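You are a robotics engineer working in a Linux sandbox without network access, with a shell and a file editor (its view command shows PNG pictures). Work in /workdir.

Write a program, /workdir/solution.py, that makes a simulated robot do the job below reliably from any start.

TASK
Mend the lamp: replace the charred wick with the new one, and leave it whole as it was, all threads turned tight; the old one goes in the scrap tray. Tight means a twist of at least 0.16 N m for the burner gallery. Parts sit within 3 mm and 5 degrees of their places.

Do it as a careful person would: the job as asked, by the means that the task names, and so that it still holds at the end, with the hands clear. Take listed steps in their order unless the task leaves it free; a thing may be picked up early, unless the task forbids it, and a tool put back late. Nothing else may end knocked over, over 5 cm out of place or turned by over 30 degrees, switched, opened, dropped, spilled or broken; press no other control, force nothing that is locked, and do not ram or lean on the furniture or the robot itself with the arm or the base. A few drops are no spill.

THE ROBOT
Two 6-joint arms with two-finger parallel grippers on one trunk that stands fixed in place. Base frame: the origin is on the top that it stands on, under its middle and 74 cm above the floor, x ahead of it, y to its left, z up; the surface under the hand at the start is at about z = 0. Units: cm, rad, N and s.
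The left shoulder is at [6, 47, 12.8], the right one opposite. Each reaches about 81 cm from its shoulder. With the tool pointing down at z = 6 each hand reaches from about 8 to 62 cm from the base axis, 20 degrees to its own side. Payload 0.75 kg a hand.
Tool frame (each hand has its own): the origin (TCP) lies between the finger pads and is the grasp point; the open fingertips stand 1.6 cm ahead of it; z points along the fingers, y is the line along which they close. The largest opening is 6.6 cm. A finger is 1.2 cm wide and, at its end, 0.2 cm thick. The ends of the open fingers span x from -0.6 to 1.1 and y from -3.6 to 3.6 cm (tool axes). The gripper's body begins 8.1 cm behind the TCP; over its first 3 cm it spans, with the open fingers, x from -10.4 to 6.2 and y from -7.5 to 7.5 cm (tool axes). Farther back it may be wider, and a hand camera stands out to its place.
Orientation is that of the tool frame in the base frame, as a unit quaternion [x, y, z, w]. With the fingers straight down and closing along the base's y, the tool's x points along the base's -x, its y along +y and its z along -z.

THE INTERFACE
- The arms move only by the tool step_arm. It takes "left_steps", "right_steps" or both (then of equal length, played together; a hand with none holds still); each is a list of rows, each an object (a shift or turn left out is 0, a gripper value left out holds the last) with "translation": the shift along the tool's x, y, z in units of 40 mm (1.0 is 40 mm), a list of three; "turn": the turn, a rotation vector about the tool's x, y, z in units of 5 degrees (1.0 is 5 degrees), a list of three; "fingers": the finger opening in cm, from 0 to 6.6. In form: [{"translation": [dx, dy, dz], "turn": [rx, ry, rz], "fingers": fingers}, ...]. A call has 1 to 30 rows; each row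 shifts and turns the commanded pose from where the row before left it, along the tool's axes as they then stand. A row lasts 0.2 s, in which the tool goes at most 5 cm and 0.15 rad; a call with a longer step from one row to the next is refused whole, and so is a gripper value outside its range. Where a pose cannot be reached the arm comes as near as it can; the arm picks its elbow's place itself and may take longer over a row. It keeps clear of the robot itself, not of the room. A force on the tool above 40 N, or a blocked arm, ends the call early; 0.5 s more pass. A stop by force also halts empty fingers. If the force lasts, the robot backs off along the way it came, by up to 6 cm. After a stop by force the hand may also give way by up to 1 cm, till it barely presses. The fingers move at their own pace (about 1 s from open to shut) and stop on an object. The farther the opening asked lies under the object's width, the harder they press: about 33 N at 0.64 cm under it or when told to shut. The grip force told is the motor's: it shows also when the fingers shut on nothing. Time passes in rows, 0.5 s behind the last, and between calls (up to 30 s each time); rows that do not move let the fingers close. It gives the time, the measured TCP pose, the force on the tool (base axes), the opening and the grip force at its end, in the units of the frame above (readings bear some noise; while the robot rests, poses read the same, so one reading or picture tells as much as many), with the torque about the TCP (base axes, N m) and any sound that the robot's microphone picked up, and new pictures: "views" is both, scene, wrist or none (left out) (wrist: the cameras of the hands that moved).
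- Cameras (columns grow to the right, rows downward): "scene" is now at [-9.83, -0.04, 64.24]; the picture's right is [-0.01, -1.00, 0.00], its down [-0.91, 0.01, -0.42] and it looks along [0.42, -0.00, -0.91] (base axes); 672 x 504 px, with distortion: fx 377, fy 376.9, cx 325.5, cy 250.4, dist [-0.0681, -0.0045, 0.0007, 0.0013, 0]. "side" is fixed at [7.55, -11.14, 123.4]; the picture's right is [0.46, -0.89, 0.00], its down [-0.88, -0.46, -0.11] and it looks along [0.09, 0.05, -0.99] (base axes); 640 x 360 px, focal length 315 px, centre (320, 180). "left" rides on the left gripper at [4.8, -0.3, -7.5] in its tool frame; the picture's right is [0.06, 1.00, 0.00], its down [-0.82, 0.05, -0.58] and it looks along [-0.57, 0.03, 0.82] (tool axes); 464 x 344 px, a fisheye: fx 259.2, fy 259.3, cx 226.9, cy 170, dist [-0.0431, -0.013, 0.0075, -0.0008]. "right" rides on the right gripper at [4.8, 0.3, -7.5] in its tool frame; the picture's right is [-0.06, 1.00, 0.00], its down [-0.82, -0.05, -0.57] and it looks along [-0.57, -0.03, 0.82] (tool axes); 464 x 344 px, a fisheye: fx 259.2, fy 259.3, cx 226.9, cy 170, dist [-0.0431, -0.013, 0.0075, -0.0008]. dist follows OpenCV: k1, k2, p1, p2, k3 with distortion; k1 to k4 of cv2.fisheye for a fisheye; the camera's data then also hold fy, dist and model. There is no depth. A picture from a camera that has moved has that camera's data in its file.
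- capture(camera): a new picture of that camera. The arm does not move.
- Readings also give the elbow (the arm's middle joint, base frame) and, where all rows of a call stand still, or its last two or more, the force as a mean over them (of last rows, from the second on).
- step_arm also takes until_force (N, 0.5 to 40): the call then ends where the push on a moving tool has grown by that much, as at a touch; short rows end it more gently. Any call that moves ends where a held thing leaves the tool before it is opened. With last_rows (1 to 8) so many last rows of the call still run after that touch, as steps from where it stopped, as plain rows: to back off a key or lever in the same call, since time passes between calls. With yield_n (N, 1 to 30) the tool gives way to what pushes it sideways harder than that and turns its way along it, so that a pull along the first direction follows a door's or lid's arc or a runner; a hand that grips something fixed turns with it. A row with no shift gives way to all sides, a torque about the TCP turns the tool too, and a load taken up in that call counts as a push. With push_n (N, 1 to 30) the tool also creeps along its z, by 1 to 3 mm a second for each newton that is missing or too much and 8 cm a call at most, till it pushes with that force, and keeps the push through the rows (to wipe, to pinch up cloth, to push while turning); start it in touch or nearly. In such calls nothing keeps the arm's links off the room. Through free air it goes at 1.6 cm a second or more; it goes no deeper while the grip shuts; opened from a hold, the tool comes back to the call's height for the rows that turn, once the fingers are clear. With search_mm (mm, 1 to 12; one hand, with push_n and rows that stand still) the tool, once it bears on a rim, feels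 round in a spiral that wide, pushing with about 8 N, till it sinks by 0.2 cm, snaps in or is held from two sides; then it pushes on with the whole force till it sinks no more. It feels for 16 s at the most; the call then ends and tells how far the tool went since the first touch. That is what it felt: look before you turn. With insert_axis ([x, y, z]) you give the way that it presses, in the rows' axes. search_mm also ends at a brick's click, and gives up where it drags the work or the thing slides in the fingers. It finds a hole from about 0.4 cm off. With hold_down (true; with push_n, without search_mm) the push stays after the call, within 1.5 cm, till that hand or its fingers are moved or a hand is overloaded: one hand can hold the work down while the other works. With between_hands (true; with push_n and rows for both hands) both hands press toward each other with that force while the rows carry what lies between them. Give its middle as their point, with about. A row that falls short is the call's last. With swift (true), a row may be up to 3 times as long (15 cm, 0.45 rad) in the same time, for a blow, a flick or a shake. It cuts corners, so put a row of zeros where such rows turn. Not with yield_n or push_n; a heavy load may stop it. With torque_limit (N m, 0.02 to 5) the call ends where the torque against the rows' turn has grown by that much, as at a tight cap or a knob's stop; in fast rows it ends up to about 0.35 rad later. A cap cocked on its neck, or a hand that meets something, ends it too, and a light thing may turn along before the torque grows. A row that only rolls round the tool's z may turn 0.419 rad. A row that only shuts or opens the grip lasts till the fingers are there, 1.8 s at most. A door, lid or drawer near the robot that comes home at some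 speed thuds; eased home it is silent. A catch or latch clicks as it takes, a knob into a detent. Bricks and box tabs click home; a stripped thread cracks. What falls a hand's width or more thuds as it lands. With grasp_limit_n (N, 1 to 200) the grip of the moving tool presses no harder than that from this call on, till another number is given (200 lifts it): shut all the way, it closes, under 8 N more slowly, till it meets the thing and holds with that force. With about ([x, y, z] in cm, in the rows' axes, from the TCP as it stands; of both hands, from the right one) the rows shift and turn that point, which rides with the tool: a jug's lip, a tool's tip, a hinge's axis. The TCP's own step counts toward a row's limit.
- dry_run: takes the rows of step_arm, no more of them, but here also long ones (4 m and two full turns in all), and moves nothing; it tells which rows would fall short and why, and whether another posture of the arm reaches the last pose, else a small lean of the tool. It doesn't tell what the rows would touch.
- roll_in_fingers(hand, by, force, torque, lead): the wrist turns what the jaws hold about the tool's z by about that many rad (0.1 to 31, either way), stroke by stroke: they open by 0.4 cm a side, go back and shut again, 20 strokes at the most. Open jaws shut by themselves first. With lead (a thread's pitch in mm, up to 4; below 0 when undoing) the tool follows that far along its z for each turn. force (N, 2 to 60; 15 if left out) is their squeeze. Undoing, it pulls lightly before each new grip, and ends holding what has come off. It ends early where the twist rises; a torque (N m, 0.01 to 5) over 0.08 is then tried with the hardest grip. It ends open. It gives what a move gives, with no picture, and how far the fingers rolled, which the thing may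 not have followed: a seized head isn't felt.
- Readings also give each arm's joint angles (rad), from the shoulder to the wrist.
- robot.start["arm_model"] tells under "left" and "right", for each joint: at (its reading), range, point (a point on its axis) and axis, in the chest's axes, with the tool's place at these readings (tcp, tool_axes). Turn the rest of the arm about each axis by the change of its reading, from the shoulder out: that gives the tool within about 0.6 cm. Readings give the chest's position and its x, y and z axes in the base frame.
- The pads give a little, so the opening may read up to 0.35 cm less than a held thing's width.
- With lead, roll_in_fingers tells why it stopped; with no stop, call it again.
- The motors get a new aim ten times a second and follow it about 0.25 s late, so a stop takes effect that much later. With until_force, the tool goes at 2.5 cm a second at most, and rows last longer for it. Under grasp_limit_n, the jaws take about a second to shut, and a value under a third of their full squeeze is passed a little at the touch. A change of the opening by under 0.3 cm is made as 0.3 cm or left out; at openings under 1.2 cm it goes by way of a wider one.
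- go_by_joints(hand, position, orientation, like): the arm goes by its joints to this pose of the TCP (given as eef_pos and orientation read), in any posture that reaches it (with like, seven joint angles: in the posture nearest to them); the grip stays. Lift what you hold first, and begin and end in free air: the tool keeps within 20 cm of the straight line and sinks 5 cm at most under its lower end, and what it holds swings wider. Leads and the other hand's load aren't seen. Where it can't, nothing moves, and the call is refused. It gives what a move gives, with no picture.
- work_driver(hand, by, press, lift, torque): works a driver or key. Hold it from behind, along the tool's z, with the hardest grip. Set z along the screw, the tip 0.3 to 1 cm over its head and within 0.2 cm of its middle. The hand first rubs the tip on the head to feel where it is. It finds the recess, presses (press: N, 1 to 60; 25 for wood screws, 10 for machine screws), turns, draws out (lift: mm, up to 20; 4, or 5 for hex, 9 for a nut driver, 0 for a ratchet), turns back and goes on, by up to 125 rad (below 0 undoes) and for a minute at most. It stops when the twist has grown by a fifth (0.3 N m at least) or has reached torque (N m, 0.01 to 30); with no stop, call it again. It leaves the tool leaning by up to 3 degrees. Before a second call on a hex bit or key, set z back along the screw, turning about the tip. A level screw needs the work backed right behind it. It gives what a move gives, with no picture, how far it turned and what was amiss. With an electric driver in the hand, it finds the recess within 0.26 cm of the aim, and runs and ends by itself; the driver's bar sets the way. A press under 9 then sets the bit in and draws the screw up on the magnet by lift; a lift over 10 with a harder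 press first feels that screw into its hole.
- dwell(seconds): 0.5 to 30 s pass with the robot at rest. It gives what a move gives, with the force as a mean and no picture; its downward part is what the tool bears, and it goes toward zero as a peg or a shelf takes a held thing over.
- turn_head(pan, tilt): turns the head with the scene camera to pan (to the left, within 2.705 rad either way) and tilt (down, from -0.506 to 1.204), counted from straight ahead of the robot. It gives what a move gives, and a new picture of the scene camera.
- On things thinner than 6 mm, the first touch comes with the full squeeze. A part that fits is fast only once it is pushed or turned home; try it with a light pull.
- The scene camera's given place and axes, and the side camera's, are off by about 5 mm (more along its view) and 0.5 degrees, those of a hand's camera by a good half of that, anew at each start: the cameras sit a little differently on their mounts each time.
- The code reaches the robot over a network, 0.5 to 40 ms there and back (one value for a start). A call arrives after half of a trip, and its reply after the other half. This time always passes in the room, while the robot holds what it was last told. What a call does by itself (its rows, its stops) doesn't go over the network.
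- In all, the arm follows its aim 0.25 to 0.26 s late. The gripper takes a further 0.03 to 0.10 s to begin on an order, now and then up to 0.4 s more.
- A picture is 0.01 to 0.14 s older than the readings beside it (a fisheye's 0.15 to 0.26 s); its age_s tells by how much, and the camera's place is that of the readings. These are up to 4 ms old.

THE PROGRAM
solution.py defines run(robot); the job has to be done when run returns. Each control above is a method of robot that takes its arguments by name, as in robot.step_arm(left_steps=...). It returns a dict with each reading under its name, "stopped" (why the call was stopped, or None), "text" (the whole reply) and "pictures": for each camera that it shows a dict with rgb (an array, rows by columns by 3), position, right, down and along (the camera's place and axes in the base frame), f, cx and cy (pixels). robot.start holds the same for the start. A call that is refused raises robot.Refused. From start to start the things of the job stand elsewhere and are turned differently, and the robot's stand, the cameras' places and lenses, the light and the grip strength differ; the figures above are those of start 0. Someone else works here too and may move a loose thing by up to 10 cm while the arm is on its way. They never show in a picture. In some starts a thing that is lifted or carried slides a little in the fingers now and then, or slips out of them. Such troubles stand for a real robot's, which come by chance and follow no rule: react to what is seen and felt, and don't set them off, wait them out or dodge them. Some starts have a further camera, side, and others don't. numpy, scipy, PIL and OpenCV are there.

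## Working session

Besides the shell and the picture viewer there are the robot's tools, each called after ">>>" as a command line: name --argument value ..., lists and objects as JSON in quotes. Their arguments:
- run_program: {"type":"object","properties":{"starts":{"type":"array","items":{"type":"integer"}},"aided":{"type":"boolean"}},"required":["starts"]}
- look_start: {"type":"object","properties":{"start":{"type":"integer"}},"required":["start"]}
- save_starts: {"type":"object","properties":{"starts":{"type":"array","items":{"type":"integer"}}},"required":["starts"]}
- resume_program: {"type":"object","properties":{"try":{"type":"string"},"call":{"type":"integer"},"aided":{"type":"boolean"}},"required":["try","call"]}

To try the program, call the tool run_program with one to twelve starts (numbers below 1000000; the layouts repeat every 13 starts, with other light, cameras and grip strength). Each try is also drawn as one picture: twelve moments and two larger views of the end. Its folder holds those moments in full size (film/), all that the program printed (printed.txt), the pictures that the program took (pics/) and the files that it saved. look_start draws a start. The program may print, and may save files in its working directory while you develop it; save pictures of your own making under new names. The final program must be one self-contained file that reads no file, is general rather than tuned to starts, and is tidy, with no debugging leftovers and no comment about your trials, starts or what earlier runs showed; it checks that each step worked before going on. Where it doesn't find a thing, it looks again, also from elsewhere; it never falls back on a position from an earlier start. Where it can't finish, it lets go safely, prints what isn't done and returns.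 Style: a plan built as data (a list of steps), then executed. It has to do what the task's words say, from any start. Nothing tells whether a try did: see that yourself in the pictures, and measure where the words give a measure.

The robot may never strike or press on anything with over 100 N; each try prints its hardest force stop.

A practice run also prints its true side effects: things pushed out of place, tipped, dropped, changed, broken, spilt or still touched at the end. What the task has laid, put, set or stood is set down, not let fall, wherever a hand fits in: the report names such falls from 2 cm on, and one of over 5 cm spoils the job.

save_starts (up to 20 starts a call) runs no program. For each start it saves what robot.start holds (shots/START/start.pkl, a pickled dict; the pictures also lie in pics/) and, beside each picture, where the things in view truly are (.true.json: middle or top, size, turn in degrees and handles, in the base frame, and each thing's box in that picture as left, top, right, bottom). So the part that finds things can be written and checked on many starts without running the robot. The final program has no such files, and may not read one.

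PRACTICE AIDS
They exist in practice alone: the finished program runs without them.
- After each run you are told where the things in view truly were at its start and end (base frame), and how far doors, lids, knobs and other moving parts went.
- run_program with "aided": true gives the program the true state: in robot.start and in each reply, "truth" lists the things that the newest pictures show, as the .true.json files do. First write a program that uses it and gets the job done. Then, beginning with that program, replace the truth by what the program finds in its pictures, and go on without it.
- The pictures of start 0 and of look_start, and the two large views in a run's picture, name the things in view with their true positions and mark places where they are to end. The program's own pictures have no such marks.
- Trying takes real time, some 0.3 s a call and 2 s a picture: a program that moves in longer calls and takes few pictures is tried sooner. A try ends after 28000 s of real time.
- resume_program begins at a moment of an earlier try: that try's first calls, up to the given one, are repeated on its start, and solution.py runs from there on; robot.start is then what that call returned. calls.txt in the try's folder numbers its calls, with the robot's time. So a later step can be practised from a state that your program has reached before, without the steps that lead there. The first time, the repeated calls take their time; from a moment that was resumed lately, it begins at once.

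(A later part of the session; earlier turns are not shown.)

```bash
cd /workdir && wc -l src/*.py && cat src/d_arm.py
```

```text
  124 src/a_geometry.py
  404 src/b_vision.py
   82 src/c_things.py
  271 src/d_arm.py
  133 src/e_room.py
  760 src/f_job.py
 1774 total
# ---------------------------------------------------------------- the arms

JOINTS = [0, 1, 3, 4, 5, 6]                                  # the third of the seven readings is no joint
PLAY = np.array([5.0, 7.5, 8.0, 2.0, 2.5, 3.5]) * 1e-3       # rad by which friction holds a joint behind its order
LEAST_MOVE = np.array([1.0, 0.9, 1.2, 2.0, 2.0, 4.0]) * 1e-3
STIFFNESS = np.array([200, 250, 200, 80, 80, 10]) * 100.0    # N cm for a rad
OPEN = 6.6

# The inner edge of a finger as its camera sees it, and the outlines of what it hides (tool frame, jaws shut).
FINGER_EDGE = np.array([(1.604, 1.971, -2.2), (0.886, 0.028, 1.704), (-0.11, -0.005, 1.615), (-2.562, 0.69, -5.0)])
FINGER_OUTLINES = [np.vstack([FINGER_EDGE, [(-3.1, 0.85, -6.6), (-3, 4, -7), (1.8, 2.9, -4)]]),
                   np.array([(2.1, 0.9, -3.2), (2.1, 3.2, -3.2), (2.1, 3.4, -4.8), (0, 4, -7.2), (-3, 4, -7.2),
                             (-3, 0.9, -7.2)])]

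# Balls (x, y, z, radius) that fill a finger and the rest of the hand, in the tool frame.
FINGER_BALLS = np.array([(0.4, 0.2, 1.1, 0.7), (0.2, 0.7, -0.6, 1.2), (0, 1.2, -2.6, 1.8), (-1, 1.4, -5.2, 1.9),
                         (1, 1.4, -5.2, 1.9)])
HAND_BALLS = np.array([(-0.3, y, -8.7, 2.1) for y in (-5.8, -3, 0, 3, 5.8)]
                      + [(4.7, y, -8.4, 1.8) for y in (-1, 1)] + [(3.8, 0, -10.5, 2.0)]
                      + [(x, 0, -11.5, 2.7) for x in (-5, -8.2)] + [(0, 0, z, 3.8) for z in (-13, -16.5, -20)])


class Chain:
    """The kinematics of one arm; joint angles may come in batches."""

    def __init__(self, start, side):
        model = {key: np.array(value) for key, value in start['arm_model'][side].items()}
        chest, axes = np.array(start['chest position']), np.array(start['chest axes'])
        self.zero, self.range = model['at'][JOINTS], model['range'][JOINTS]
        self.points, self.axes = model['point'][JOINTS] @ axes + chest, model['axis'][JOINTS] @ axes
        self.axes /= norm(self.axes, axis=1, keepdims=True)
        self.skews = np.cross(np.eye(3), self.axes[:, None])
        self.tcp = model['tcp'] @ axes + chest
        self.tool = Rotation.from_matrix((model['tool_axes'] @ axes).T).as_matrix()
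        self.shoulder, self.sense = self.points[1], np.sign(self.axes[0, 2])

    def corrected(self, errors):
        """The chain with six joint offsets and a turn of the tool."""
        other = copy.copy(self)
        other.zero, other.tool = self.zero - errors[:6], self.tool @ turn_by(errors[6:9])
        return other

    def links(self, q):
        """The tool's place and frame, and a point and the axis of each joint."""
        angle = (q - self.zero)[..., None, None]
        turns = np.eye(3) + np.sin(angle) * self.skews + (1 - np.cos(angle)) * self.skews @ self.skews
        frame, shift, points, axes = turns[..., 0, :, :] * 0 + np.eye(3), 0.0, [], []
        for i in range(6):
            points.append(frame @ self.points[i] + shift)
            axes.append(frame @ self.axes[i])
            frame = frame @ turns[..., i, :, :]
            shift = points[-1] - frame @ self.points[i]
        return frame @ self.tcp + shift, frame @ self.tool, np.stack(points, -2), np.stack(axes, -2)

    def pose(self, q):
        return self.links(q)[:2]

    def heading(self, point):
        away = point - self.shoulder
        return np.degrees(np.arctan2(away[..., 1], away[..., 0]))

    def solve(self, place, frame, q, locked=()):
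        """Joint angles for a pose, from q on, and by how much (cm) they miss it."""
        for _ in range(40):
            tcp, tool, points, axes = self.links(q)
            miss = np.concatenate([place - tcp, 20 * turn_of(frame @ np.swapaxes(tool, -1, -2))], -1)
            jac = np.concatenate([np.cross(axes, tcp[..., None, :] - points), 20 * axes], -1)
            jac[..., list(locked), :] = 0
            step = np.linalg.solve(jac @ np.swapaxes(jac, -1, -2) + 0.5 * np.eye(6), jac @ miss[..., None])[..., 0]
            most = np.abs(step).max(-1, keepdims=True)
            q = np.clip(q + step / np.maximum(1, most / 0.3), self.range[:, 0] + 0.02, self.range[:, 1] - 0.02)
            if most.max() < 2e-5:
                break
        return q, norm(miss, axis=-1)

    def posture(self, place, frame):
        """Joint angles for a pose with the elbow up and the forearm unrolled, and their miss."""
        heading = np.radians(self.heading(place - 20 * frame[..., 2]))
        twist = heading - np.arctan2(-frame[..., 0, 1], frame[..., 1, 1]) + np.pi
        q = np.zeros(heading.shape + (6,)) + [0, 0, 1.2, 0, 1.2, 0]
        q[..., 0], q[..., 5] = self.sense * heading, self.sense * (twist % (2 * np.pi) - np.pi)
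        return self.solve(place, frame, self.solve(place, frame, q, locked=[3])[0])

    def balls(self, q, opening, load=()):
        """Centres and radii of balls that fill the forearm, the hand and its load."""
        tcp, tool, points, _ = self.links(q)
        finger = FINGER_BALLS + [0, opening / 2, 0, 0]
        local = np.vstack([finger, finger * [1, -1, 1, 1], HAND_BALLS, np.reshape(load, (-1, 4))])
        hand = tcp[..., None, :] + local[:, :3] @ np.swapaxes(tool, -1, -2)
        elbow, wrist = points[..., 2:3, :], (tcp - 20 * tool[..., 2])[..., None, :]
        forearm = elbow + np.linspace(0, 0.85, 6)[:, None] * (wrist - elbow)
        return np.concatenate([hand, forearm], -2), np.r_[local[:, 3], np.full(6, 4.5)]


class Arm:
    """One arm, steered by its joints so that their friction is made up for."""

    def __init__(self, robot, side):
        self.robot, self.side, self.other = robot, side, None
        self.motor = self.chain = Chain(robot.start, side)
        self.errors, self.heard = np.zeros(9), ''
        self.friction = np.c_[np.zeros(6), PLAY]                 # per joint: bias and play of its order
        self.doubt = np.array([np.diag([0.004, 0.25 * play]) ** 2 for play in PLAY])
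        self.read(robot.start)
        self.order = self.q
        camera, (tcp, tool) = Picture(robot.start['pictures'][side]), self.motor.pose(self.q)
        self.mount = (tool.T @ (camera.place - tcp), tool.T @ camera.frame)

    def read(self, reply):
        own = {key[len(self.side) + 1:]: value for key, value in reply.items() if key.startswith(self.side + '_')}
        tool = Rotation.from_quat(own['orientation']).as_matrix()
        self.q = self.motor.solve(np.array(own['eef_pos']), tool, np.array(own['joint angles'])[JOINTS])[0]
        self.opening, self.torque = own['gripper_width'], np.array(own['torque'])
        self.force = np.array(own.get('mean force', own['contact_force']))
        self.heard += str(reply.get('heard') or '')
        if reply.get('stopped'):
            self.order = self.q

    def send(self, rows, **options):
        for first in range(0, len(rows), 30):
            reply = self.robot.step_arm(**{self.side + '_steps': rows[first:first + 30]}, **options)
            self.read(reply)
            self.other.read(reply)
            if reply['stopped']:
                raise Trouble(f"the {self.side} arm was stopped: {reply['stopped']}")
        return reply

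    def pose(self):
        return self.chain.pose(self.q)

    def rows_to(self, order):
        """The rows that take the standing order to a new one."""
        count = int(np.abs(order - self.order).sum() / 0.14) + 1
        while True:
            places, frames = self.motor.pose(np.linspace(self.order, order, count + 1))
            shifts = np.einsum('nij,ni->nj', frames[:-1], np.diff(places, axis=0))
            if norm(shifts, axis=1).max() < 4.5:
                break
            count += 1
        turns = np.degrees(turn_of(np.swapaxes(frames[:-1], 1, 2) @ frames[1:]))
        self.order = order
        return [{'translation': (shift / 4).tolist(), 'turn': (turn / 5).tolist()} for shift, turn in zip(shifts, turns)]

    def follow(self, path, learn=True):
        """Go through a list of joint angles. In free air, learn from where the joints come to rest."""
        start = aim = self.q
        way, rows = np.zeros(6), []
        for q in path:
            moves = np.abs(q - aim) > LEAST_MOVE
            way, aim = np.where(moves, np.sign(q - aim), way), np.where(moves, q, aim)
            rows += self.rows_to(aim + self.friction[:, 0] + way * self.friction[:, 1])
        self.send(rows + [{}, {}])
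        if learn:
            self.doubt[:, 0, 0] += 4e-4 ** 2 + 3e-3 ** 2 * np.abs(self.q - start).sum()
            basis = np.c_[np.ones(6), way] * np.abs(way)[:, None]
            spread = np.einsum('jab,jb->ja', self.doubt, basis)
            gain = spread / ((spread * basis).sum(1, keepdims=True) + 2e-3 ** 2)
            self.friction += gain * np.clip(aim - self.q, -0.01, 0.01)[:, None]
            self.doubt -= gain[:, :, None] * spread[:, None, :]

    def relax(self):
        self.follow([self.q], learn=False)

    def line(self, place, frame, pace):
        """Joint angles along the straight way to a pose, `pace` cm a row."""
        tcp, tool = self.pose()
        turn = turn_of(tool.T @ frame)
        count = int(max(norm(place - tcp), 15 * norm(turn)) / pace) + 1
        path = [self.q]
        for share in np.arange(1, count + 1) / count:
            q, miss = self.chain.solve(tcp + share * (place - tcp), tool @ turn_by(share * turn), path[-1])
            if miss > 0.6:
                raise Trouble(f'the {self.side} arm cannot reach {np.round(place)}')
            path.append(q)
        return path[1:]

    def move(self, place, frame=None, pace=1.2, within=0.3, learn=True):
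        """Go straight to a pose, and correct till the tool is within so many cm."""
        frame = self.pose()[1] if frame is None else frame
        for _ in range(5):
            self.follow(self.line(place, frame, pace), learn)
            tcp, tool = self.pose()
            if norm(tcp - place) < within and np.degrees(norm(turn_of(tool.T @ frame))) < 0.3 + 3 * within:
                break

    def feel_down(self, goal, frame, touch, beyond):
        """Step down through the goal till something resists, or `beyond` it; tells how far past it the tool got.

        Nothing is expected in its way till `touch` cm past the goal (negative: before it)."""
        ahead = past = goal[2] - self.pose()[0][2]
        while past < beyond:
            ahead += 0.2
            self.follow([self.chain.solve(goal - ahead * UP, frame, self.q)[0]], learn=ahead < touch)
            past = goal[2] - self.pose()[0][2]
            if self.force[2] + 10 * (ahead - past) > (12 if ahead < touch else 9.5):
                break
        return past

    def press(self, place, frame, force):
        """Order the soft joints so far beyond a pose that the tool, if it is held there, presses with a force."""
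        q = self.chain.solve(place, frame, self.q)[0]
        tcp, _, points, axes = self.chain.links(q)
        self.follow([q + np.cross(axes, tcp - points) @ force / STIFFNESS], learn=False)

    def jaws(self, opening, squeeze=200):
        self.send([{'fingers': float(min(opening, OPEN))}], grasp_limit_n=squeeze)
        self.send([{}, {}])
        self.doubt[:, 0, 0] += 2e-3 ** 2

    def look(self):
        """A picture of the hand's camera, placed by the corrected chain, with the fingers masked."""
        picture = Picture(self.send([{}], views='wrist')['pictures'][self.side])
        picture.q, picture.opening = self.q, self.opening
        return self.placed(picture)

    def placed(self, picture):
        v, u = np.indices(picture.hidden.shape)
        mask = (np.hypot(u - picture.centre[0], v - picture.centre[1]) > 0.95 * picture.focal[0]).astype(np.uint8)
        for corners in FINGER_OUTLINES:
            border = np.linspace(corners, np.roll(corners, -1, 0), 8, axis=1).reshape(-1, 3) + [0, picture.opening / 2, 0]
            for mirror in (1, -1):
                pixels = picture.seen_from(*self.mount).pixels(border * [1, mirror, 1])
                cv2.fillPoly(mask, [np.round(pixels).astype(np.int32)], 1)
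        picture.hidden = cv2.dilate(mask, np.ones((7, 7), np.uint8)) > 0
        tcp, tool = self.chain.pose(picture.q)
        return picture.seen_from(tcp + tool @ self.mount[0], tool @ self.mount[1])

    def find_mount(self, picture):
        """Correct the camera's place on the hand by the fingers' edges in a picture."""
        points, tangents = [], []
        for mirror in (1, -1):
            corners = (FINGER_EDGE + [0, picture.opening / 2, 0]) * [1, mirror, 1]
            for a, b, span in zip(corners, corners[1:], [(0.3, 0.95, 16), (0.2, 0.8, 8), (0.04, 0.9, 24)]):
                points += [a + share * (b - a) for share in np.linspace(*span)]
                tangents += [mirror * (a - b)] * span[2]
        points, count, (place, frame) = np.array(points), len(points), self.mount
        normals = normals_of(picture.seen_from(place, frame), points, np.array(tangents))

        def pixels(x):
            return picture.seen_from(place + x[:3], frame @ turn_by(x[3:])).pixels(points)

        dim = cv2.GaussianBlur(np.minimum(picture.rgb.max(2), 100).astype(np.float32), (0, 0), 1.5)
        shifts = np.stack(np.meshgrid(*[np.arange(-0.8, 0.81, 0.16)] * 3), -1).reshape(-1, 1, 3)
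        tried = picture.seen_from(place, frame).pixels(points - shifts)
        contrast = (sample(dim, tried + 2 * normals) - sample(dim, tried - 2 * normals)).mean(1)
        x = np.r_[shifts[contrast.argmax(), 0], 0, 0, 0]
        for reach in (5, 4, 3, 2, 2):
            edges = Edges(points, pixels(x), normals, np.tile(GREY, (count, 1)), np.zeros(count, bool))
            targets, strength = seek_edges(picture.blurred(0.6), edges, reach, 6)
            x = least_squares(lambda x: np.r_[((pixels(x) - targets) * normals).sum(1) * (strength > 0) / 0.4,
                                              x / np.repeat([0.3, 0.005], 3)], x, count, 2, reach)
        self.mount = (place + x[:3], frame @ turn_by(x[3:]))

    def calibrate(self, views, landmark):
        """Fit the joints' offsets to views (q, Pose in the tool frame) of one upright point; tells where that lies."""
        q = np.array([q for q, _ in views])
        points, axes = np.array([(seen.foot, seen.axis) for _, seen in views]).transpose(1, 0, 2)[..., None]
        spreads = np.r_[0.04, 0.015, 0.015, [0.05] * 3, [0.005] * 3, 0.5, 0.5]

        def residuals(x):
            tcp, tool = self.motor.corrected(x).pose(q)
            off = tcp + (tool @ points)[..., 0] - landmark - flat(x[9:])
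            return np.r_[off.ravel() / 0.1, (tool @ axes)[:, :2].ravel() / 0.004, x / spreads]

        x = least_squares(residuals, np.r_[self.errors, 0, 0], 5 * len(views), 6, 2.5)
        if np.abs(residuals(x)[:3 * len(views)]).max() > 8:
            raise Trouble(f'the views of the {self.side} camera do not agree')
        self.errors, self.chain = x[:9], self.motor.corrected(x)
        return landmark + flat(x[9:])
```

```bash
cd /workdir && cat src/f_job.py | head -420
```

```text
# ---------------------------------------------------------------- the job

WORK_AREA = np.array([20.0, -10.0, 0.0])
LAMP_VIEWS = [(15, 30, 8, 0), (15, 18, 22, 0), (11, 27, 25, 0), (8, 31, 15, 40), (6, 31, 15, -40)]  # back, up, lean, roll
STAND_OFF = 6.0                         # cm back along the fingers, where the hand looks before it grips
MOVED_AT_MOST = 12.0                    # cm round its last place in which a thing is sought first
FINGERTIP = FINGER_EDGE[1] * [1, 0, 1]
HOLD_LEAN, HOLD_SHORT, HOLD_HEIGHT = 60, 3.6, 1.0    # how the open left fingers stand astride the lamp's foot
HOLD_FORCE = 22.0
STROKE = 150                            # degrees that the wrist rolls to either side
SWINGS = (0, -20, 20, -40, 40, -65, 65, -90, 90, -120, 120)    # degrees off the arm's heading from which the hand comes
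MAKESHIFT_LEANS = np.outer((-1, 1), (5, 15, 27, 38, 50, 70, 90, 110, 130)).ravel()    # degrees off a part's axis
PROPER, STANDING, LYING, NO_GRIP = range(4)    # grips that take a part onto the lamp, or only stand or lay it down
NUDGES = [(0, 0), (0, 0), (0.12, 0), (-0.12, 0), (0, 0.12), (0, -0.12)]


class Job:
    """What is known of the bench, and the steps of the job. The right hand works; the left one steadies the lamp."""

    def __init__(self, robot):
        self.robot = robot
        self.left, self.right = Arm(robot, 'left'), Arm(robot, 'right')
        self.left.other, self.right.other = self.right, self.left
        self.cameras = [camera for camera in ('scene', 'side') if camera in robot.start['pictures']]
        self.pans = (-0.7, 0.4, -0.2) if 'head pan, tilt' in robot.start else ()
        self.bench = self.lamp = self.tray = self.leaflet = self.holder = None
        self.mounted = [OLD_WICK, GALLERY, SPREADER, CHIMNEY, SHADE]
        self.loose = {}                          # part: its Pose on the bench
        self.held = self.in_hand = None          # the right hand's part, and its Pose in the tool frame
        self.grade, self.gripped = PROPER, 0.0   # the kind of that grip, and what the jaws read at first
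        self.steadied = None                     # the lamp's place and the left arm's order when that pressed
        self.unwound = 0.0                       # degrees by which the gallery is undone

    def pose_of(self, part):
        if part is self.held:
            return self.in_hand.out_of(*self.right.pose())
        return self.loose.get(part) or self.seat_of(part)

    def seat_of(self, part):
        risen = THREAD_PITCH * np.clip(self.unwound / 360, 0, THREAD_TURNS) * (part is GALLERY)
        return self.lamp.moved((part.home + risen) * UP)

    def note(self, part, loose=None, in_hand=None):
        """Keep in mind that a part is now loose, or in the hand, or else on the lamp."""
        self.mounted = [other for other in self.mounted if other is not part] + [part] * (not (loose or in_hand))
        self.loose = {other: pose for other, pose in {**self.loose, part: loose}.items() if pose}
        if in_hand or self.held is part:
            self.held, self.in_hand = in_hand and part, in_hand

    def has_dropped(self):
        return self.held and self.right.opening < self.gripped - 0.8

    # ------------------------------------------------------------ looking

    def overviews(self):
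        """New wide pictures, from one place after another."""
        for camera in self.cameras:
            yield Picture(self.robot.capture(camera=camera)['pictures'][camera])
        for pan in self.pans:
            yield Picture(self.robot.turn_head(pan=pan, tilt=1.15)['pictures']['scene'])

    def scan(self, picture):
        """Find in a wide picture the things that are not known yet, and follow those that were moved."""
        def find(shape, known, first_guess, radius, others=()):
            guess, radius = (known.foot, MOVED_AT_MOST) if known else (first_guess, radius)
            seen = sight(picture, shape, [Pose(flat(guess), UP)], radius, others, tilt=0.3)
            place = flat(seen.at(shape.height / 2))
            return Pose(place, UP) if seen.share > 0.72 and (not known or norm(place - guess) > 2.5) else known

        self.lamp = find(self.lamp_shape(), self.lamp, WORK_AREA, 32, self.round_about(self.left))
        if self.lamp is None:
            return
        if self.bench is None:
            self.bench = find_bench(picture, self.lamp.foot)
        if self.leaflet is None:
            score, *where = find_pattern(picture, LEAFLET_PATTERN, WORK_AREA, 55, 0, range(-150, -29, 3), 0.7, self.bench)
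            self.leaflet = where if score > 0.55 else None
        self.find_tray(picture)
        lamp = [(self.lamp_shape(), self.lamp)]
        self.holder = find(HOLDER, self.holder, self.lamp.foot + [0, 15, 0], 25, lamp)
        if NEW_WICK not in self.mounted + [self.held]:
            wick = find(NEW_WICK.shape, self.loose.get(NEW_WICK), WORK_AREA, 42, lamp)
            if wick:
                self.note(NEW_WICK, loose=wick)

    def find_tray(self, picture):
        """Tell whether the tray is seen. Less is asked of the match where the tray stood before."""
        picture = self.room(self.right, ['tray', 'lamp']).screening(picture, self.bench)
        centre = self.tray[0] if self.tray else WORK_AREA
        for radius, least in [(MOVED_AT_MOST, 0.48), (1.5, 0.35)] if self.tray else [(40, 0.45)]:
            score, *where = find_pattern(picture, TRAY_PATTERN, centre, radius, TRAY_FLOOR, range(0, 360, 8), 0.4, self.bench)
            if score > least:
                if picture.fisheye or not self.tray or norm(where[0] - centre) > 2.5:
                    self.tray = where
                return True
        return False

    def lamp_shape(self):
        return WHOLE_LAMP if SHADE in self.mounted else BASE

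    def round_about(self, arm, but=None):
        """The (shape, pose) of the parts on the open lamp and in the hand, which hide things in its pictures."""
        parts = [] if SHADE in self.mounted else self.mounted + [self.held] * (arm is self.right)
        return [(part.shape, self.pose_of(part)) for part in parts if part not in (None, but)]

    def see_lamp(self, arm, picture):
        """The lamp in a hand's picture, near where it was or else farther off."""
        shape, others = self.lamp_shape(), self.round_about(arm)
        seen = fit_shape(picture, shape, self.lamp, others, 12, tilt=1.5)
        for radius in (3, MOVED_AT_MOST):
            if seen.share < 0.65 or seen.count < 80:
                seen = sight(picture, shape, [self.lamp], radius, others if radius < 5 else [], 0.7, 1.5)
        if seen.share < 0.5 or seen.count < 60:
            raise Trouble('the lamp is not seen where it stood')
        if arm is self.right:
            self.lamp = seen.upright(13.5)
        return seen

    def see_part(self, part, picture, radius=1.0, guesses=None, tilt=2.0):
        """A part near where it is thought to be, or None."""
        guesses = guesses or [self.pose_of(part).moved(rise * UP) for rise in (0, -0.4, 0.4)]
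        others = self.round_about(self.right, part) + [(BASE, self.lamp)]
        seen = sight(picture, part.shape, guesses, radius, others, 0.7, tilt)
        return seen if seen.share > 0.6 and seen.count > 15 else None

    def see_held(self, picture):
        """Check that the part is still in the hand, and measure how it sits there: it may have slid or tipped."""
        part, (place, frame) = self.held, self.right.pose()
        if self.has_dropped():
            raise Trouble(f'the {part.name} has slipped out of the fingers')
        if self.grade != PROPER:
            return
        slid = [self.pose_of(part).moved(rise * UP) for rise in (0, -0.5, 0.5, -1.0, -1.5)]
        seen = self.see_part(part, picture, 0.8, slid, 4.0)
        if seen is None or seen.share < 0.75:
            tipped = [pose.tipped(angle * frame[:, 1], part.grip) for pose in slid for angle in (-0.18, 0.18)]
            seen = self.see_part(part, picture, 0.8, slid + tipped, 4.0)
        if seen is None:
            self.grade = STANDING
            raise Trouble(f'the {part.name} is not seen well in the fingers')
        self.note(part, in_hand=seen.into(place, frame))

    def view_from(self, arm, places, frames):
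        """A hand's picture from the first of the poses that it can get to, or None."""
        for place, frame in zip(places, frames):
            if self.route_to(arm, place, frame):
                self.travel(arm, place, frame)
                return arm.look()
        return None

    def view_lamp(self, arm, centre, back, height, lean, roll):
        """A hand's picture of the whole lamp, or None."""
        heading = arm.chain.heading(centre)
        places = flat(centre) + height * UP - np.outer(back + np.arange(0, 12, 2), level(heading))
        frames = tool_frame(np.full(len(places), heading), lean, roll)
        fine = self.ease(arm, places, frames, self.room(arm)) > 2
        return self.view_from(arm, places[fine], frames[fine])

    def view_from_above(self, centre, height, swing=0):
        """The right hand's picture of a place, if it can be from a swing (degrees) off the arm's heading; or None."""
        arm, (asides, rises) = self.right, combinations(range(-100, 101, 25), range(0, 13, 4)).T
        azimuths, heights = arm.chain.heading(centre) + swing + asides, height + rises[:, None]
        places, frames = centre + heights * UP - (0.55 * heights - 2) * level(azimuths), tool_frame(azimuths, 10)
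        merits = self.ease(arm, places, frames, self.room(arm))
        best = np.argsort(0.01 * np.abs(asides) + 0.1 * rises - merits)[:4]
        return self.view_from(arm, places[best[merits[best] > -1]], frames[best[merits[best] > -1]])

    def view_tray(self):
        """Find the scrap tray from close by."""
        for height in (15, 22, 15):
            before = self.tray[0]
            picture = self.view_from_above(before, height)
            if picture and self.find_tray(picture) and norm(self.tray[0] - before) < 3:
                return picture
        raise Trouble('the scrap tray is not seen where it stood')

    def seek(self, part, centre, radius):
        """How a part rests within a radius of a place on the bench or on the lamp, by three pictures; or None."""
        shape, perched, wide = part.fallen or part.shape, bool(centre[2] > 5), radius > 10
        height = 20 if perched else 22 if wide else shape.height + 8
        pictures = list(filter(None, [self.view_from_above(centre, height, swing) for swing in (0, -75, 75)]))
        if len(pictures) < 2:
            return None
        if wide or part is CHIMNEY:
            room = self.room(self.right, [part] + ['lamp'] * perched)
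            pictures = [room.screening(picture, self.bench) for picture in pictures]
        rests = [(rise * UP, tilt, yaw) for tilt in (part.perches if perched else part.rests)
                 for yaw in (range(0, 360, 20) if tilt % 180 else [0]) for rise in ((-3, 0, 3) if perched else [0])]
        if part is CHIMNEY:
            rests = [(*place + rise, *turn) for place in disc_points(centre, radius, 1.5) for rise, *turn in rests]
            score, pose = sight_glass(pictures, shape, np.array(rests), (0.8, 0.8, 0.1 + 0.7 * perched, 8 * perched, 10))
            return pose if score > 0.06 else None
        score, pose = sight_in_all(pictures, shape, [shape.resting(centre + rise, *turn) for rise, *turn in rests], radius)
        if wide and score > 1.3:
            return self.seek(part, flat(part.middle(pose)), 4)
        return pose if score > 1.65 else None

    def sightings(self, part):
        """What is found of a part in one place after another: on the lamp, where it was, and ever farther off."""
        last, seat = flat(part.middle(self.loose[part])), self.seat_of(part)
        if part.perches and not self.loose[part].stands():
            yield self.seek(part, self.lamp.at(13), 8)
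        elif norm(last - self.lamp.foot) < 3:
            picture = self.view_from_above(seat.foot, 12)
            yield picture and self.see_part(part, picture, 1.0, [seat])
        if part is not CHIMNEY:
            yield self.seek(part, last, 4)
        centres = [centre for centre in disc_points(last, 75, 24)
                   if depth_in(self.bench, centre) > -3 and 15 < norm(centre - flat(self.right.chain.shoulder)) < 68]
        for centre in sorted(centres, key=lambda centre: norm(centre - last)):
            yield self.seek(part, centre, 19)
            if not part.perches and norm(centre - self.tray[0]) < 17:
                yield self.seek(part, self.tray[0] + TRAY_FLOOR * UP, 5)

    def search_for(self, part):
        """Find a part that has fallen, or that is not where it was."""
        self.leave_lamp()
        pose = next(filter(None, self.sightings(part)), None)
        if pose is None:
            raise Trouble(f'the {part.name} is not found')
        self.note(part, loose=pose.upright(part.grip) if pose.stands() else pose)
        if pose.stands() and norm(pose.foot - self.seat_of(part).foot) < 1.2:
            self.note(part)

    # ------------------------------------------------------------ getting about

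    def room(self, arm, but=()):
        room = Room()
        for each in (self.left, self.right):
            room.add_cylinders(each.chain.shoulder, ARM_STAND)
        room.add_balls(*arm.other.chain.balls(arm.other.q, arm.other.opening))
        if self.lamp and 'lamp' not in but:
            room.add_cylinders(self.lamp.foot, BASE_BULK)
            for part in self.mounted:
                room.add_cylinders(self.lamp.foot, bulk_of(part.shape, part.home))
        for part, pose in self.loose.items():
            if part not in but and pose.stands():
                room.add_cylinders(pose.foot, bulk_of(part.shape, pose.foot[2]))
            elif part not in but:
                room.add_balls(*np.split(balls_of(part.shape, pose) + [0, 0, 0, 0.7], [3], 1))
        if self.holder:
            room.add_cylinders(self.holder.foot, bulk_of(HOLDER))
        for name, size in (('leaflet', LEAFLET_PRISM), ('tray', TRAY_PRISM)):
            if getattr(self, name) and name not in but:
                room.hulls.append(prism(*getattr(self, name), *size))
        return room

    def route_to(self, arm, place, frame):
        goal, miss = arm.chain.posture(place, frame)
        load = balls_of(self.held.shape, self.in_hand) if self.held and arm is self.right else ()
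        return plan_route(arm, goal, self.room(arm), load) if miss < 0.3 else None

    def travel(self, arm, place, frame):
        corners = self.route_to(arm, place, frame)
        if corners is None:
            raise Trouble(f'the {arm.side} arm finds no clear way to {np.round(place)}')
        arm.follow(eased_path(arm.q, corners, 2.5))

    def stand_clear(self, arm):
        self.travel(arm, flat(arm.chain.shoulder) + [24, 0, 36], tool_frame(0, 20))

    def ease(self, arm, places, frames, room, floor=True):
        """How well poses suit an arm: their clearance in cm, less if it is stretched or its wrist straight."""
        q, miss = arm.chain.posture(places, frames)
        centres, radii = arm.chain.balls(q, OPEN)
        gap = room.clearance(centres, radii, floor)
        stretch = norm(places - 20 * frames[..., 2] - arm.chain.shoulder, axis=-1)
        merit = np.minimum(gap, 3) - 0.5 * np.maximum(stretch - 56, 0) - 8 * np.maximum(0.3 - np.abs(q[..., 4]), 0)
        return np.where((miss < 0.3) & (centres[..., 2] > radii - 0.3).all(-1), merit, -99)

    def hand_for(self, spot, swing=0):
        """The tool's pose that rests the held part on a spot: upright if the grip allows it, else on its side."""
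        azimuth, tilt = self.right.chain.heading(spot) + swing, 0
        lean = np.degrees(np.arctan2(-self.in_hand.axis[0], -self.in_hand.axis[2]))
        if self.grade == LYING:
            tilt = 90 * np.sign(lean)
        pose, frame = self.held.shape.resting(spot, tilt, azimuth), tool_frame(azimuth, lean - tilt)
        frame = turn_onto(frame @ self.in_hand.axis, pose.axis) @ frame
        return pose.foot - frame @ self.in_hand.foot, frame

    def way_to(self, part, pose):
        """The grade of the best grip on a part, and the hand's frame for it."""
        arm, heading = self.right, self.right.chain.heading(pose.foot)
        room = self.room(arm, [part, 'lamp'] if part in self.mounted else [part])

        def merits_of(frames):
            places = part.held_from(pose, frames)
            return np.minimum(*[self.ease(arm, places - back * frames[..., 2], frames, room, False) for back in (0, STAND_OFF)])

        leans, swings = combinations(part.leans, SWINGS).T
        frames, over = tool_frame(heading + swings, leans), tool_frame(arm.chain.heading(self.lamp.foot), leans)
        high = self.ease(arm, part.held_from(self.lamp.moved((part.entry + 1.5) * UP), over), over, Room())
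        merits = np.minimum(high, merits_of(frames)) - 99 * (not pose.stands())
        best = np.argmax(merits - 0.03 * leans - 0.012 * np.abs(swings))
        options = [(merits[best] - 0.4, PROPER, frames[best]), (-2.2, NO_GRIP, None)]
        if merits[best] < 0.2 and part not in self.mounted:
            leans, swings = combinations(MAKESHIFT_LEANS, range(0, 360, 10)).T
            frames, grades = frame_along(pose.axis) @ tool_frame(swings, leans), np.where(np.abs(leans) > 50, LYING, STANDING)
            fit = (frames[:, 2, 2] < -0.55) & (np.abs(frames[:, 2, 1]) < 0.3) & ((grades == STANDING) | (part is not SHADE))
            frames, grades, merits = frames[fit], grades[fit], merits_of(frames[fit])
            odd = 1 + frames[:, 2, 2] + np.abs(frames[:, 2, 1]) + 0.2 * (1 - frames[..., 1] @ level(heading + 90))
            options += zip(np.minimum(merits, 1.2 + 0.2 * merits) - grades - 0.5 * odd, grades, frames)
        return max(options, key=lambda option: option[0])[1:]

    def way_to_foot(self):
        """The pose from which the left hand best reaches for the lamp's foot."""
        arm, options = self.left, []
        room = self.room(arm, ['lamp'])
        for swing in range(-40, 41, 8):
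            azimuth = arm.chain.heading(self.lamp.foot) + swing
            frame, inward = tool_frame(azimuth, HOLD_LEAN), level(azimuth)
            tips = flat(self.lamp.foot) + [HOLD_HEIGHT * UP - HOLD_SHORT * inward, 4 * UP - 10 * inward]
            places = tips - frame @ FINGERTIP
            merit = self.ease(arm, places, np.array([frame] * 2), room, False).min()
            options.append((merit - 0.015 * abs(swing), places[1], frame))
        return max(options, key=lambda option: option[0])[1:]

    def free_spots(self, swing):
        """The (worth, spot, swing) at which the held part would be in the way of nothing still to be done."""
        arm, part = self.right, self.held
        headings, reaches = combinations(np.arange(15, 130, 2.5), np.arange(20, 66, 1.5)).T
        turns = turn_by(np.radians(headings)[:, None] * UP)
        spots = flat(arm.chain.shoulder) + reaches[:, None] * turns[..., 0]
        room, needed = self.room(arm), self.room(arm)
        needed.add_cylinders(self.lamp.foot, [(9, 0, 11), (13, 11, 40)])
        needed.add_balls(*self.left.chain.balls(self.left.chain.posture(*self.way_to_foot())[0], OPEN))
        visits = [self.tray[0]] + [pose.foot for other, pose in self.loose.items() if other is NEW_WICK]
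        for centre in visits:
            needed.add_cylinders(centre, [(5, 0, 5), (11, 5, 40)])
        ahead = flat(arm.chain.shoulder) + [40, 0, 0]
        place, frame = self.hand_for(ahead, swing)
        body = balls_of(part.shape, self.in_hand.out_of(place - ahead, frame))[:, :3]
        body = np.linspace(body, body.mean(0), 3, endpoint=False).reshape(-1, 3)
        bodies = spots[:, None] + body @ np.swapaxes(turns, 1, 2)
        merit = np.minimum(np.minimum(needed.clearance(bodies, 0, False), 3), depth_in(self.bench, bodies).min(1))
        spots, turns, reaches, merit = (values[merit > 0] for values in (spots, turns, reaches, merit))
        places, frames = spots + turns @ (place - ahead), turns @ frame
        for shift in (0, 6 * UP, -STAND_OFF * frames[..., 2]) if len(spots) else ():
            merit = np.minimum(merit, self.ease(arm, places + shift, frames, room, False))
        apart = np.minimum(cdist(spots, visits).min(1), 35)
        awkward = 0.005 * np.abs(reaches - 42) + 1.5 * (spots[:, 0] < 12) * (spots[:, 1] > -18) + 0.004 * abs(swing)
        worth = merit + 0.003 * part.shape.height * apart - awkward
        return [(worth[i], spots[i], swing) for i in np.flatnonzero(merit > 0.3)]

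    def free_spot(self):
        """The best (spot, swing) for the held part; from there a makeshift grip must be changed for a better one."""
        swings = range(-135, 136, 45) if self.grade != PROPER else [0]
        options = [option for swing in swings for option in self.free_spots(swing)]
        while options:
            _, spot, swing = max(options, key=lambda option: option[0])
            place, frame = self.hand_for(spot, swing)
            better = self.grade == PROPER or self.way_to(self.held, self.in_hand.out_of(place, frame))[0] < self.grade
            if better and self.route_to(self.right, place + 3.5 * UP, frame):
                return spot, swing
            options = [option for option in options if norm(option[1] - spot) > 6 or option[2] != swing]
        raise Trouble(f'there is no room for the {self.held.name}')

    # ------------------------------------------------------------ taking and leaving parts

    def locate(self, part, picture):
        """Where a part stands, by a close picture; None if it does not stand there."""
        if part in self.mounted:
            self.see_lamp(self.right, picture)
            return (self.see_part(part, picture) if part in (SHADE, CHIMNEY) else None) or self.seat_of(part)
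        seen = self.loose[part].stands() and (self.see_part(part, picture, 2.0) or self.see_part(part, picture, MOVED_AT_MOST))
        if seen:
            self.note(part, loose=seen.upright(part.grip))
        return self.loose[part] if seen else None

    def approach(self, part):
        """Bring the open hand before a part; its pose as seen from there, and the grade and frame of the grip."""
        arm, missing = self.right, not self.pose_of(part).stands()
        for _ in range(4):
            if missing:
                self.search_for(part)
            if part in self.mounted and part not in (SHADE, CHIMNEY):
                self.steady_lamp()
            expected = self.pose_of(part)
            grade, frame = self.way_to(part, expected)
            if grade == NO_GRIP:
                raise Trouble(f'the hand cannot get at the {part.name}')
            self.travel(arm, part.held_from(expected, frame) - STAND_OFF * frame[:, 2], frame)
            pose = self.locate(part, arm.look()) or (expected if missing else None)
            missing = pose is None
            if pose and norm(pose.at(part.grip) - expected.at(part.grip)) < 2:
                return pose, frame, grade
        raise Trouble(f'the {part.name} does not stay where it is seen')

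    def grip(self, part, pose, frame, grade=PROPER):
        """Close the hand on a part, coming along the fingers."""
        arm, place = self.right, part.held_from(pose, frame)
        arm.move(place - 2.5 * frame[:, 2], frame, within=0.15)
        arm.move(place, frame, pace=0.5, within=0.1)
        arm.jaws(0, part.squeeze)
        self.grade, self.gripped = grade, arm.opening
        if arm.opening < 0.9 or (abs(arm.opening - part.width) > 0.45 and grade != LYING):
            raise Trouble(f'the jaws read {arm.opening} cm on the {part.name}')

    def let_go(self):
        arm = self.right
        arm.relax()
        arm.jaws(OPEN)
        place, frame = arm.pose()
        arm.move(place - 2.5 * frame[:, 2], frame, pace=0.5)
        arm.move(place - STAND_OFF * frame[:, 2], frame)

    def pull(self, most):
        """Draw upward with a force that grows to so many newtons; tells whether the gripped part came free."""
        arm = self.right
        arm.heard, (place, frame) = '', arm.pose()
        for force in np.arange(4.5, most, 1.5):
            arm.press(place + 0.04 * force * UP, frame, 0.5 * force * UP)
            if arm.pose()[0][2] > place[2] + 0.5 or arm.force[2] < -35:
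                break
        if arm.heard or (arm.pose()[0][2] > place[2] + 0.5 and arm.force[2] > -15):
            return True
        arm.move(place, frame, pace=0.3, learn=False)
        return False

    def lift(self, part, pose, most=32):
```

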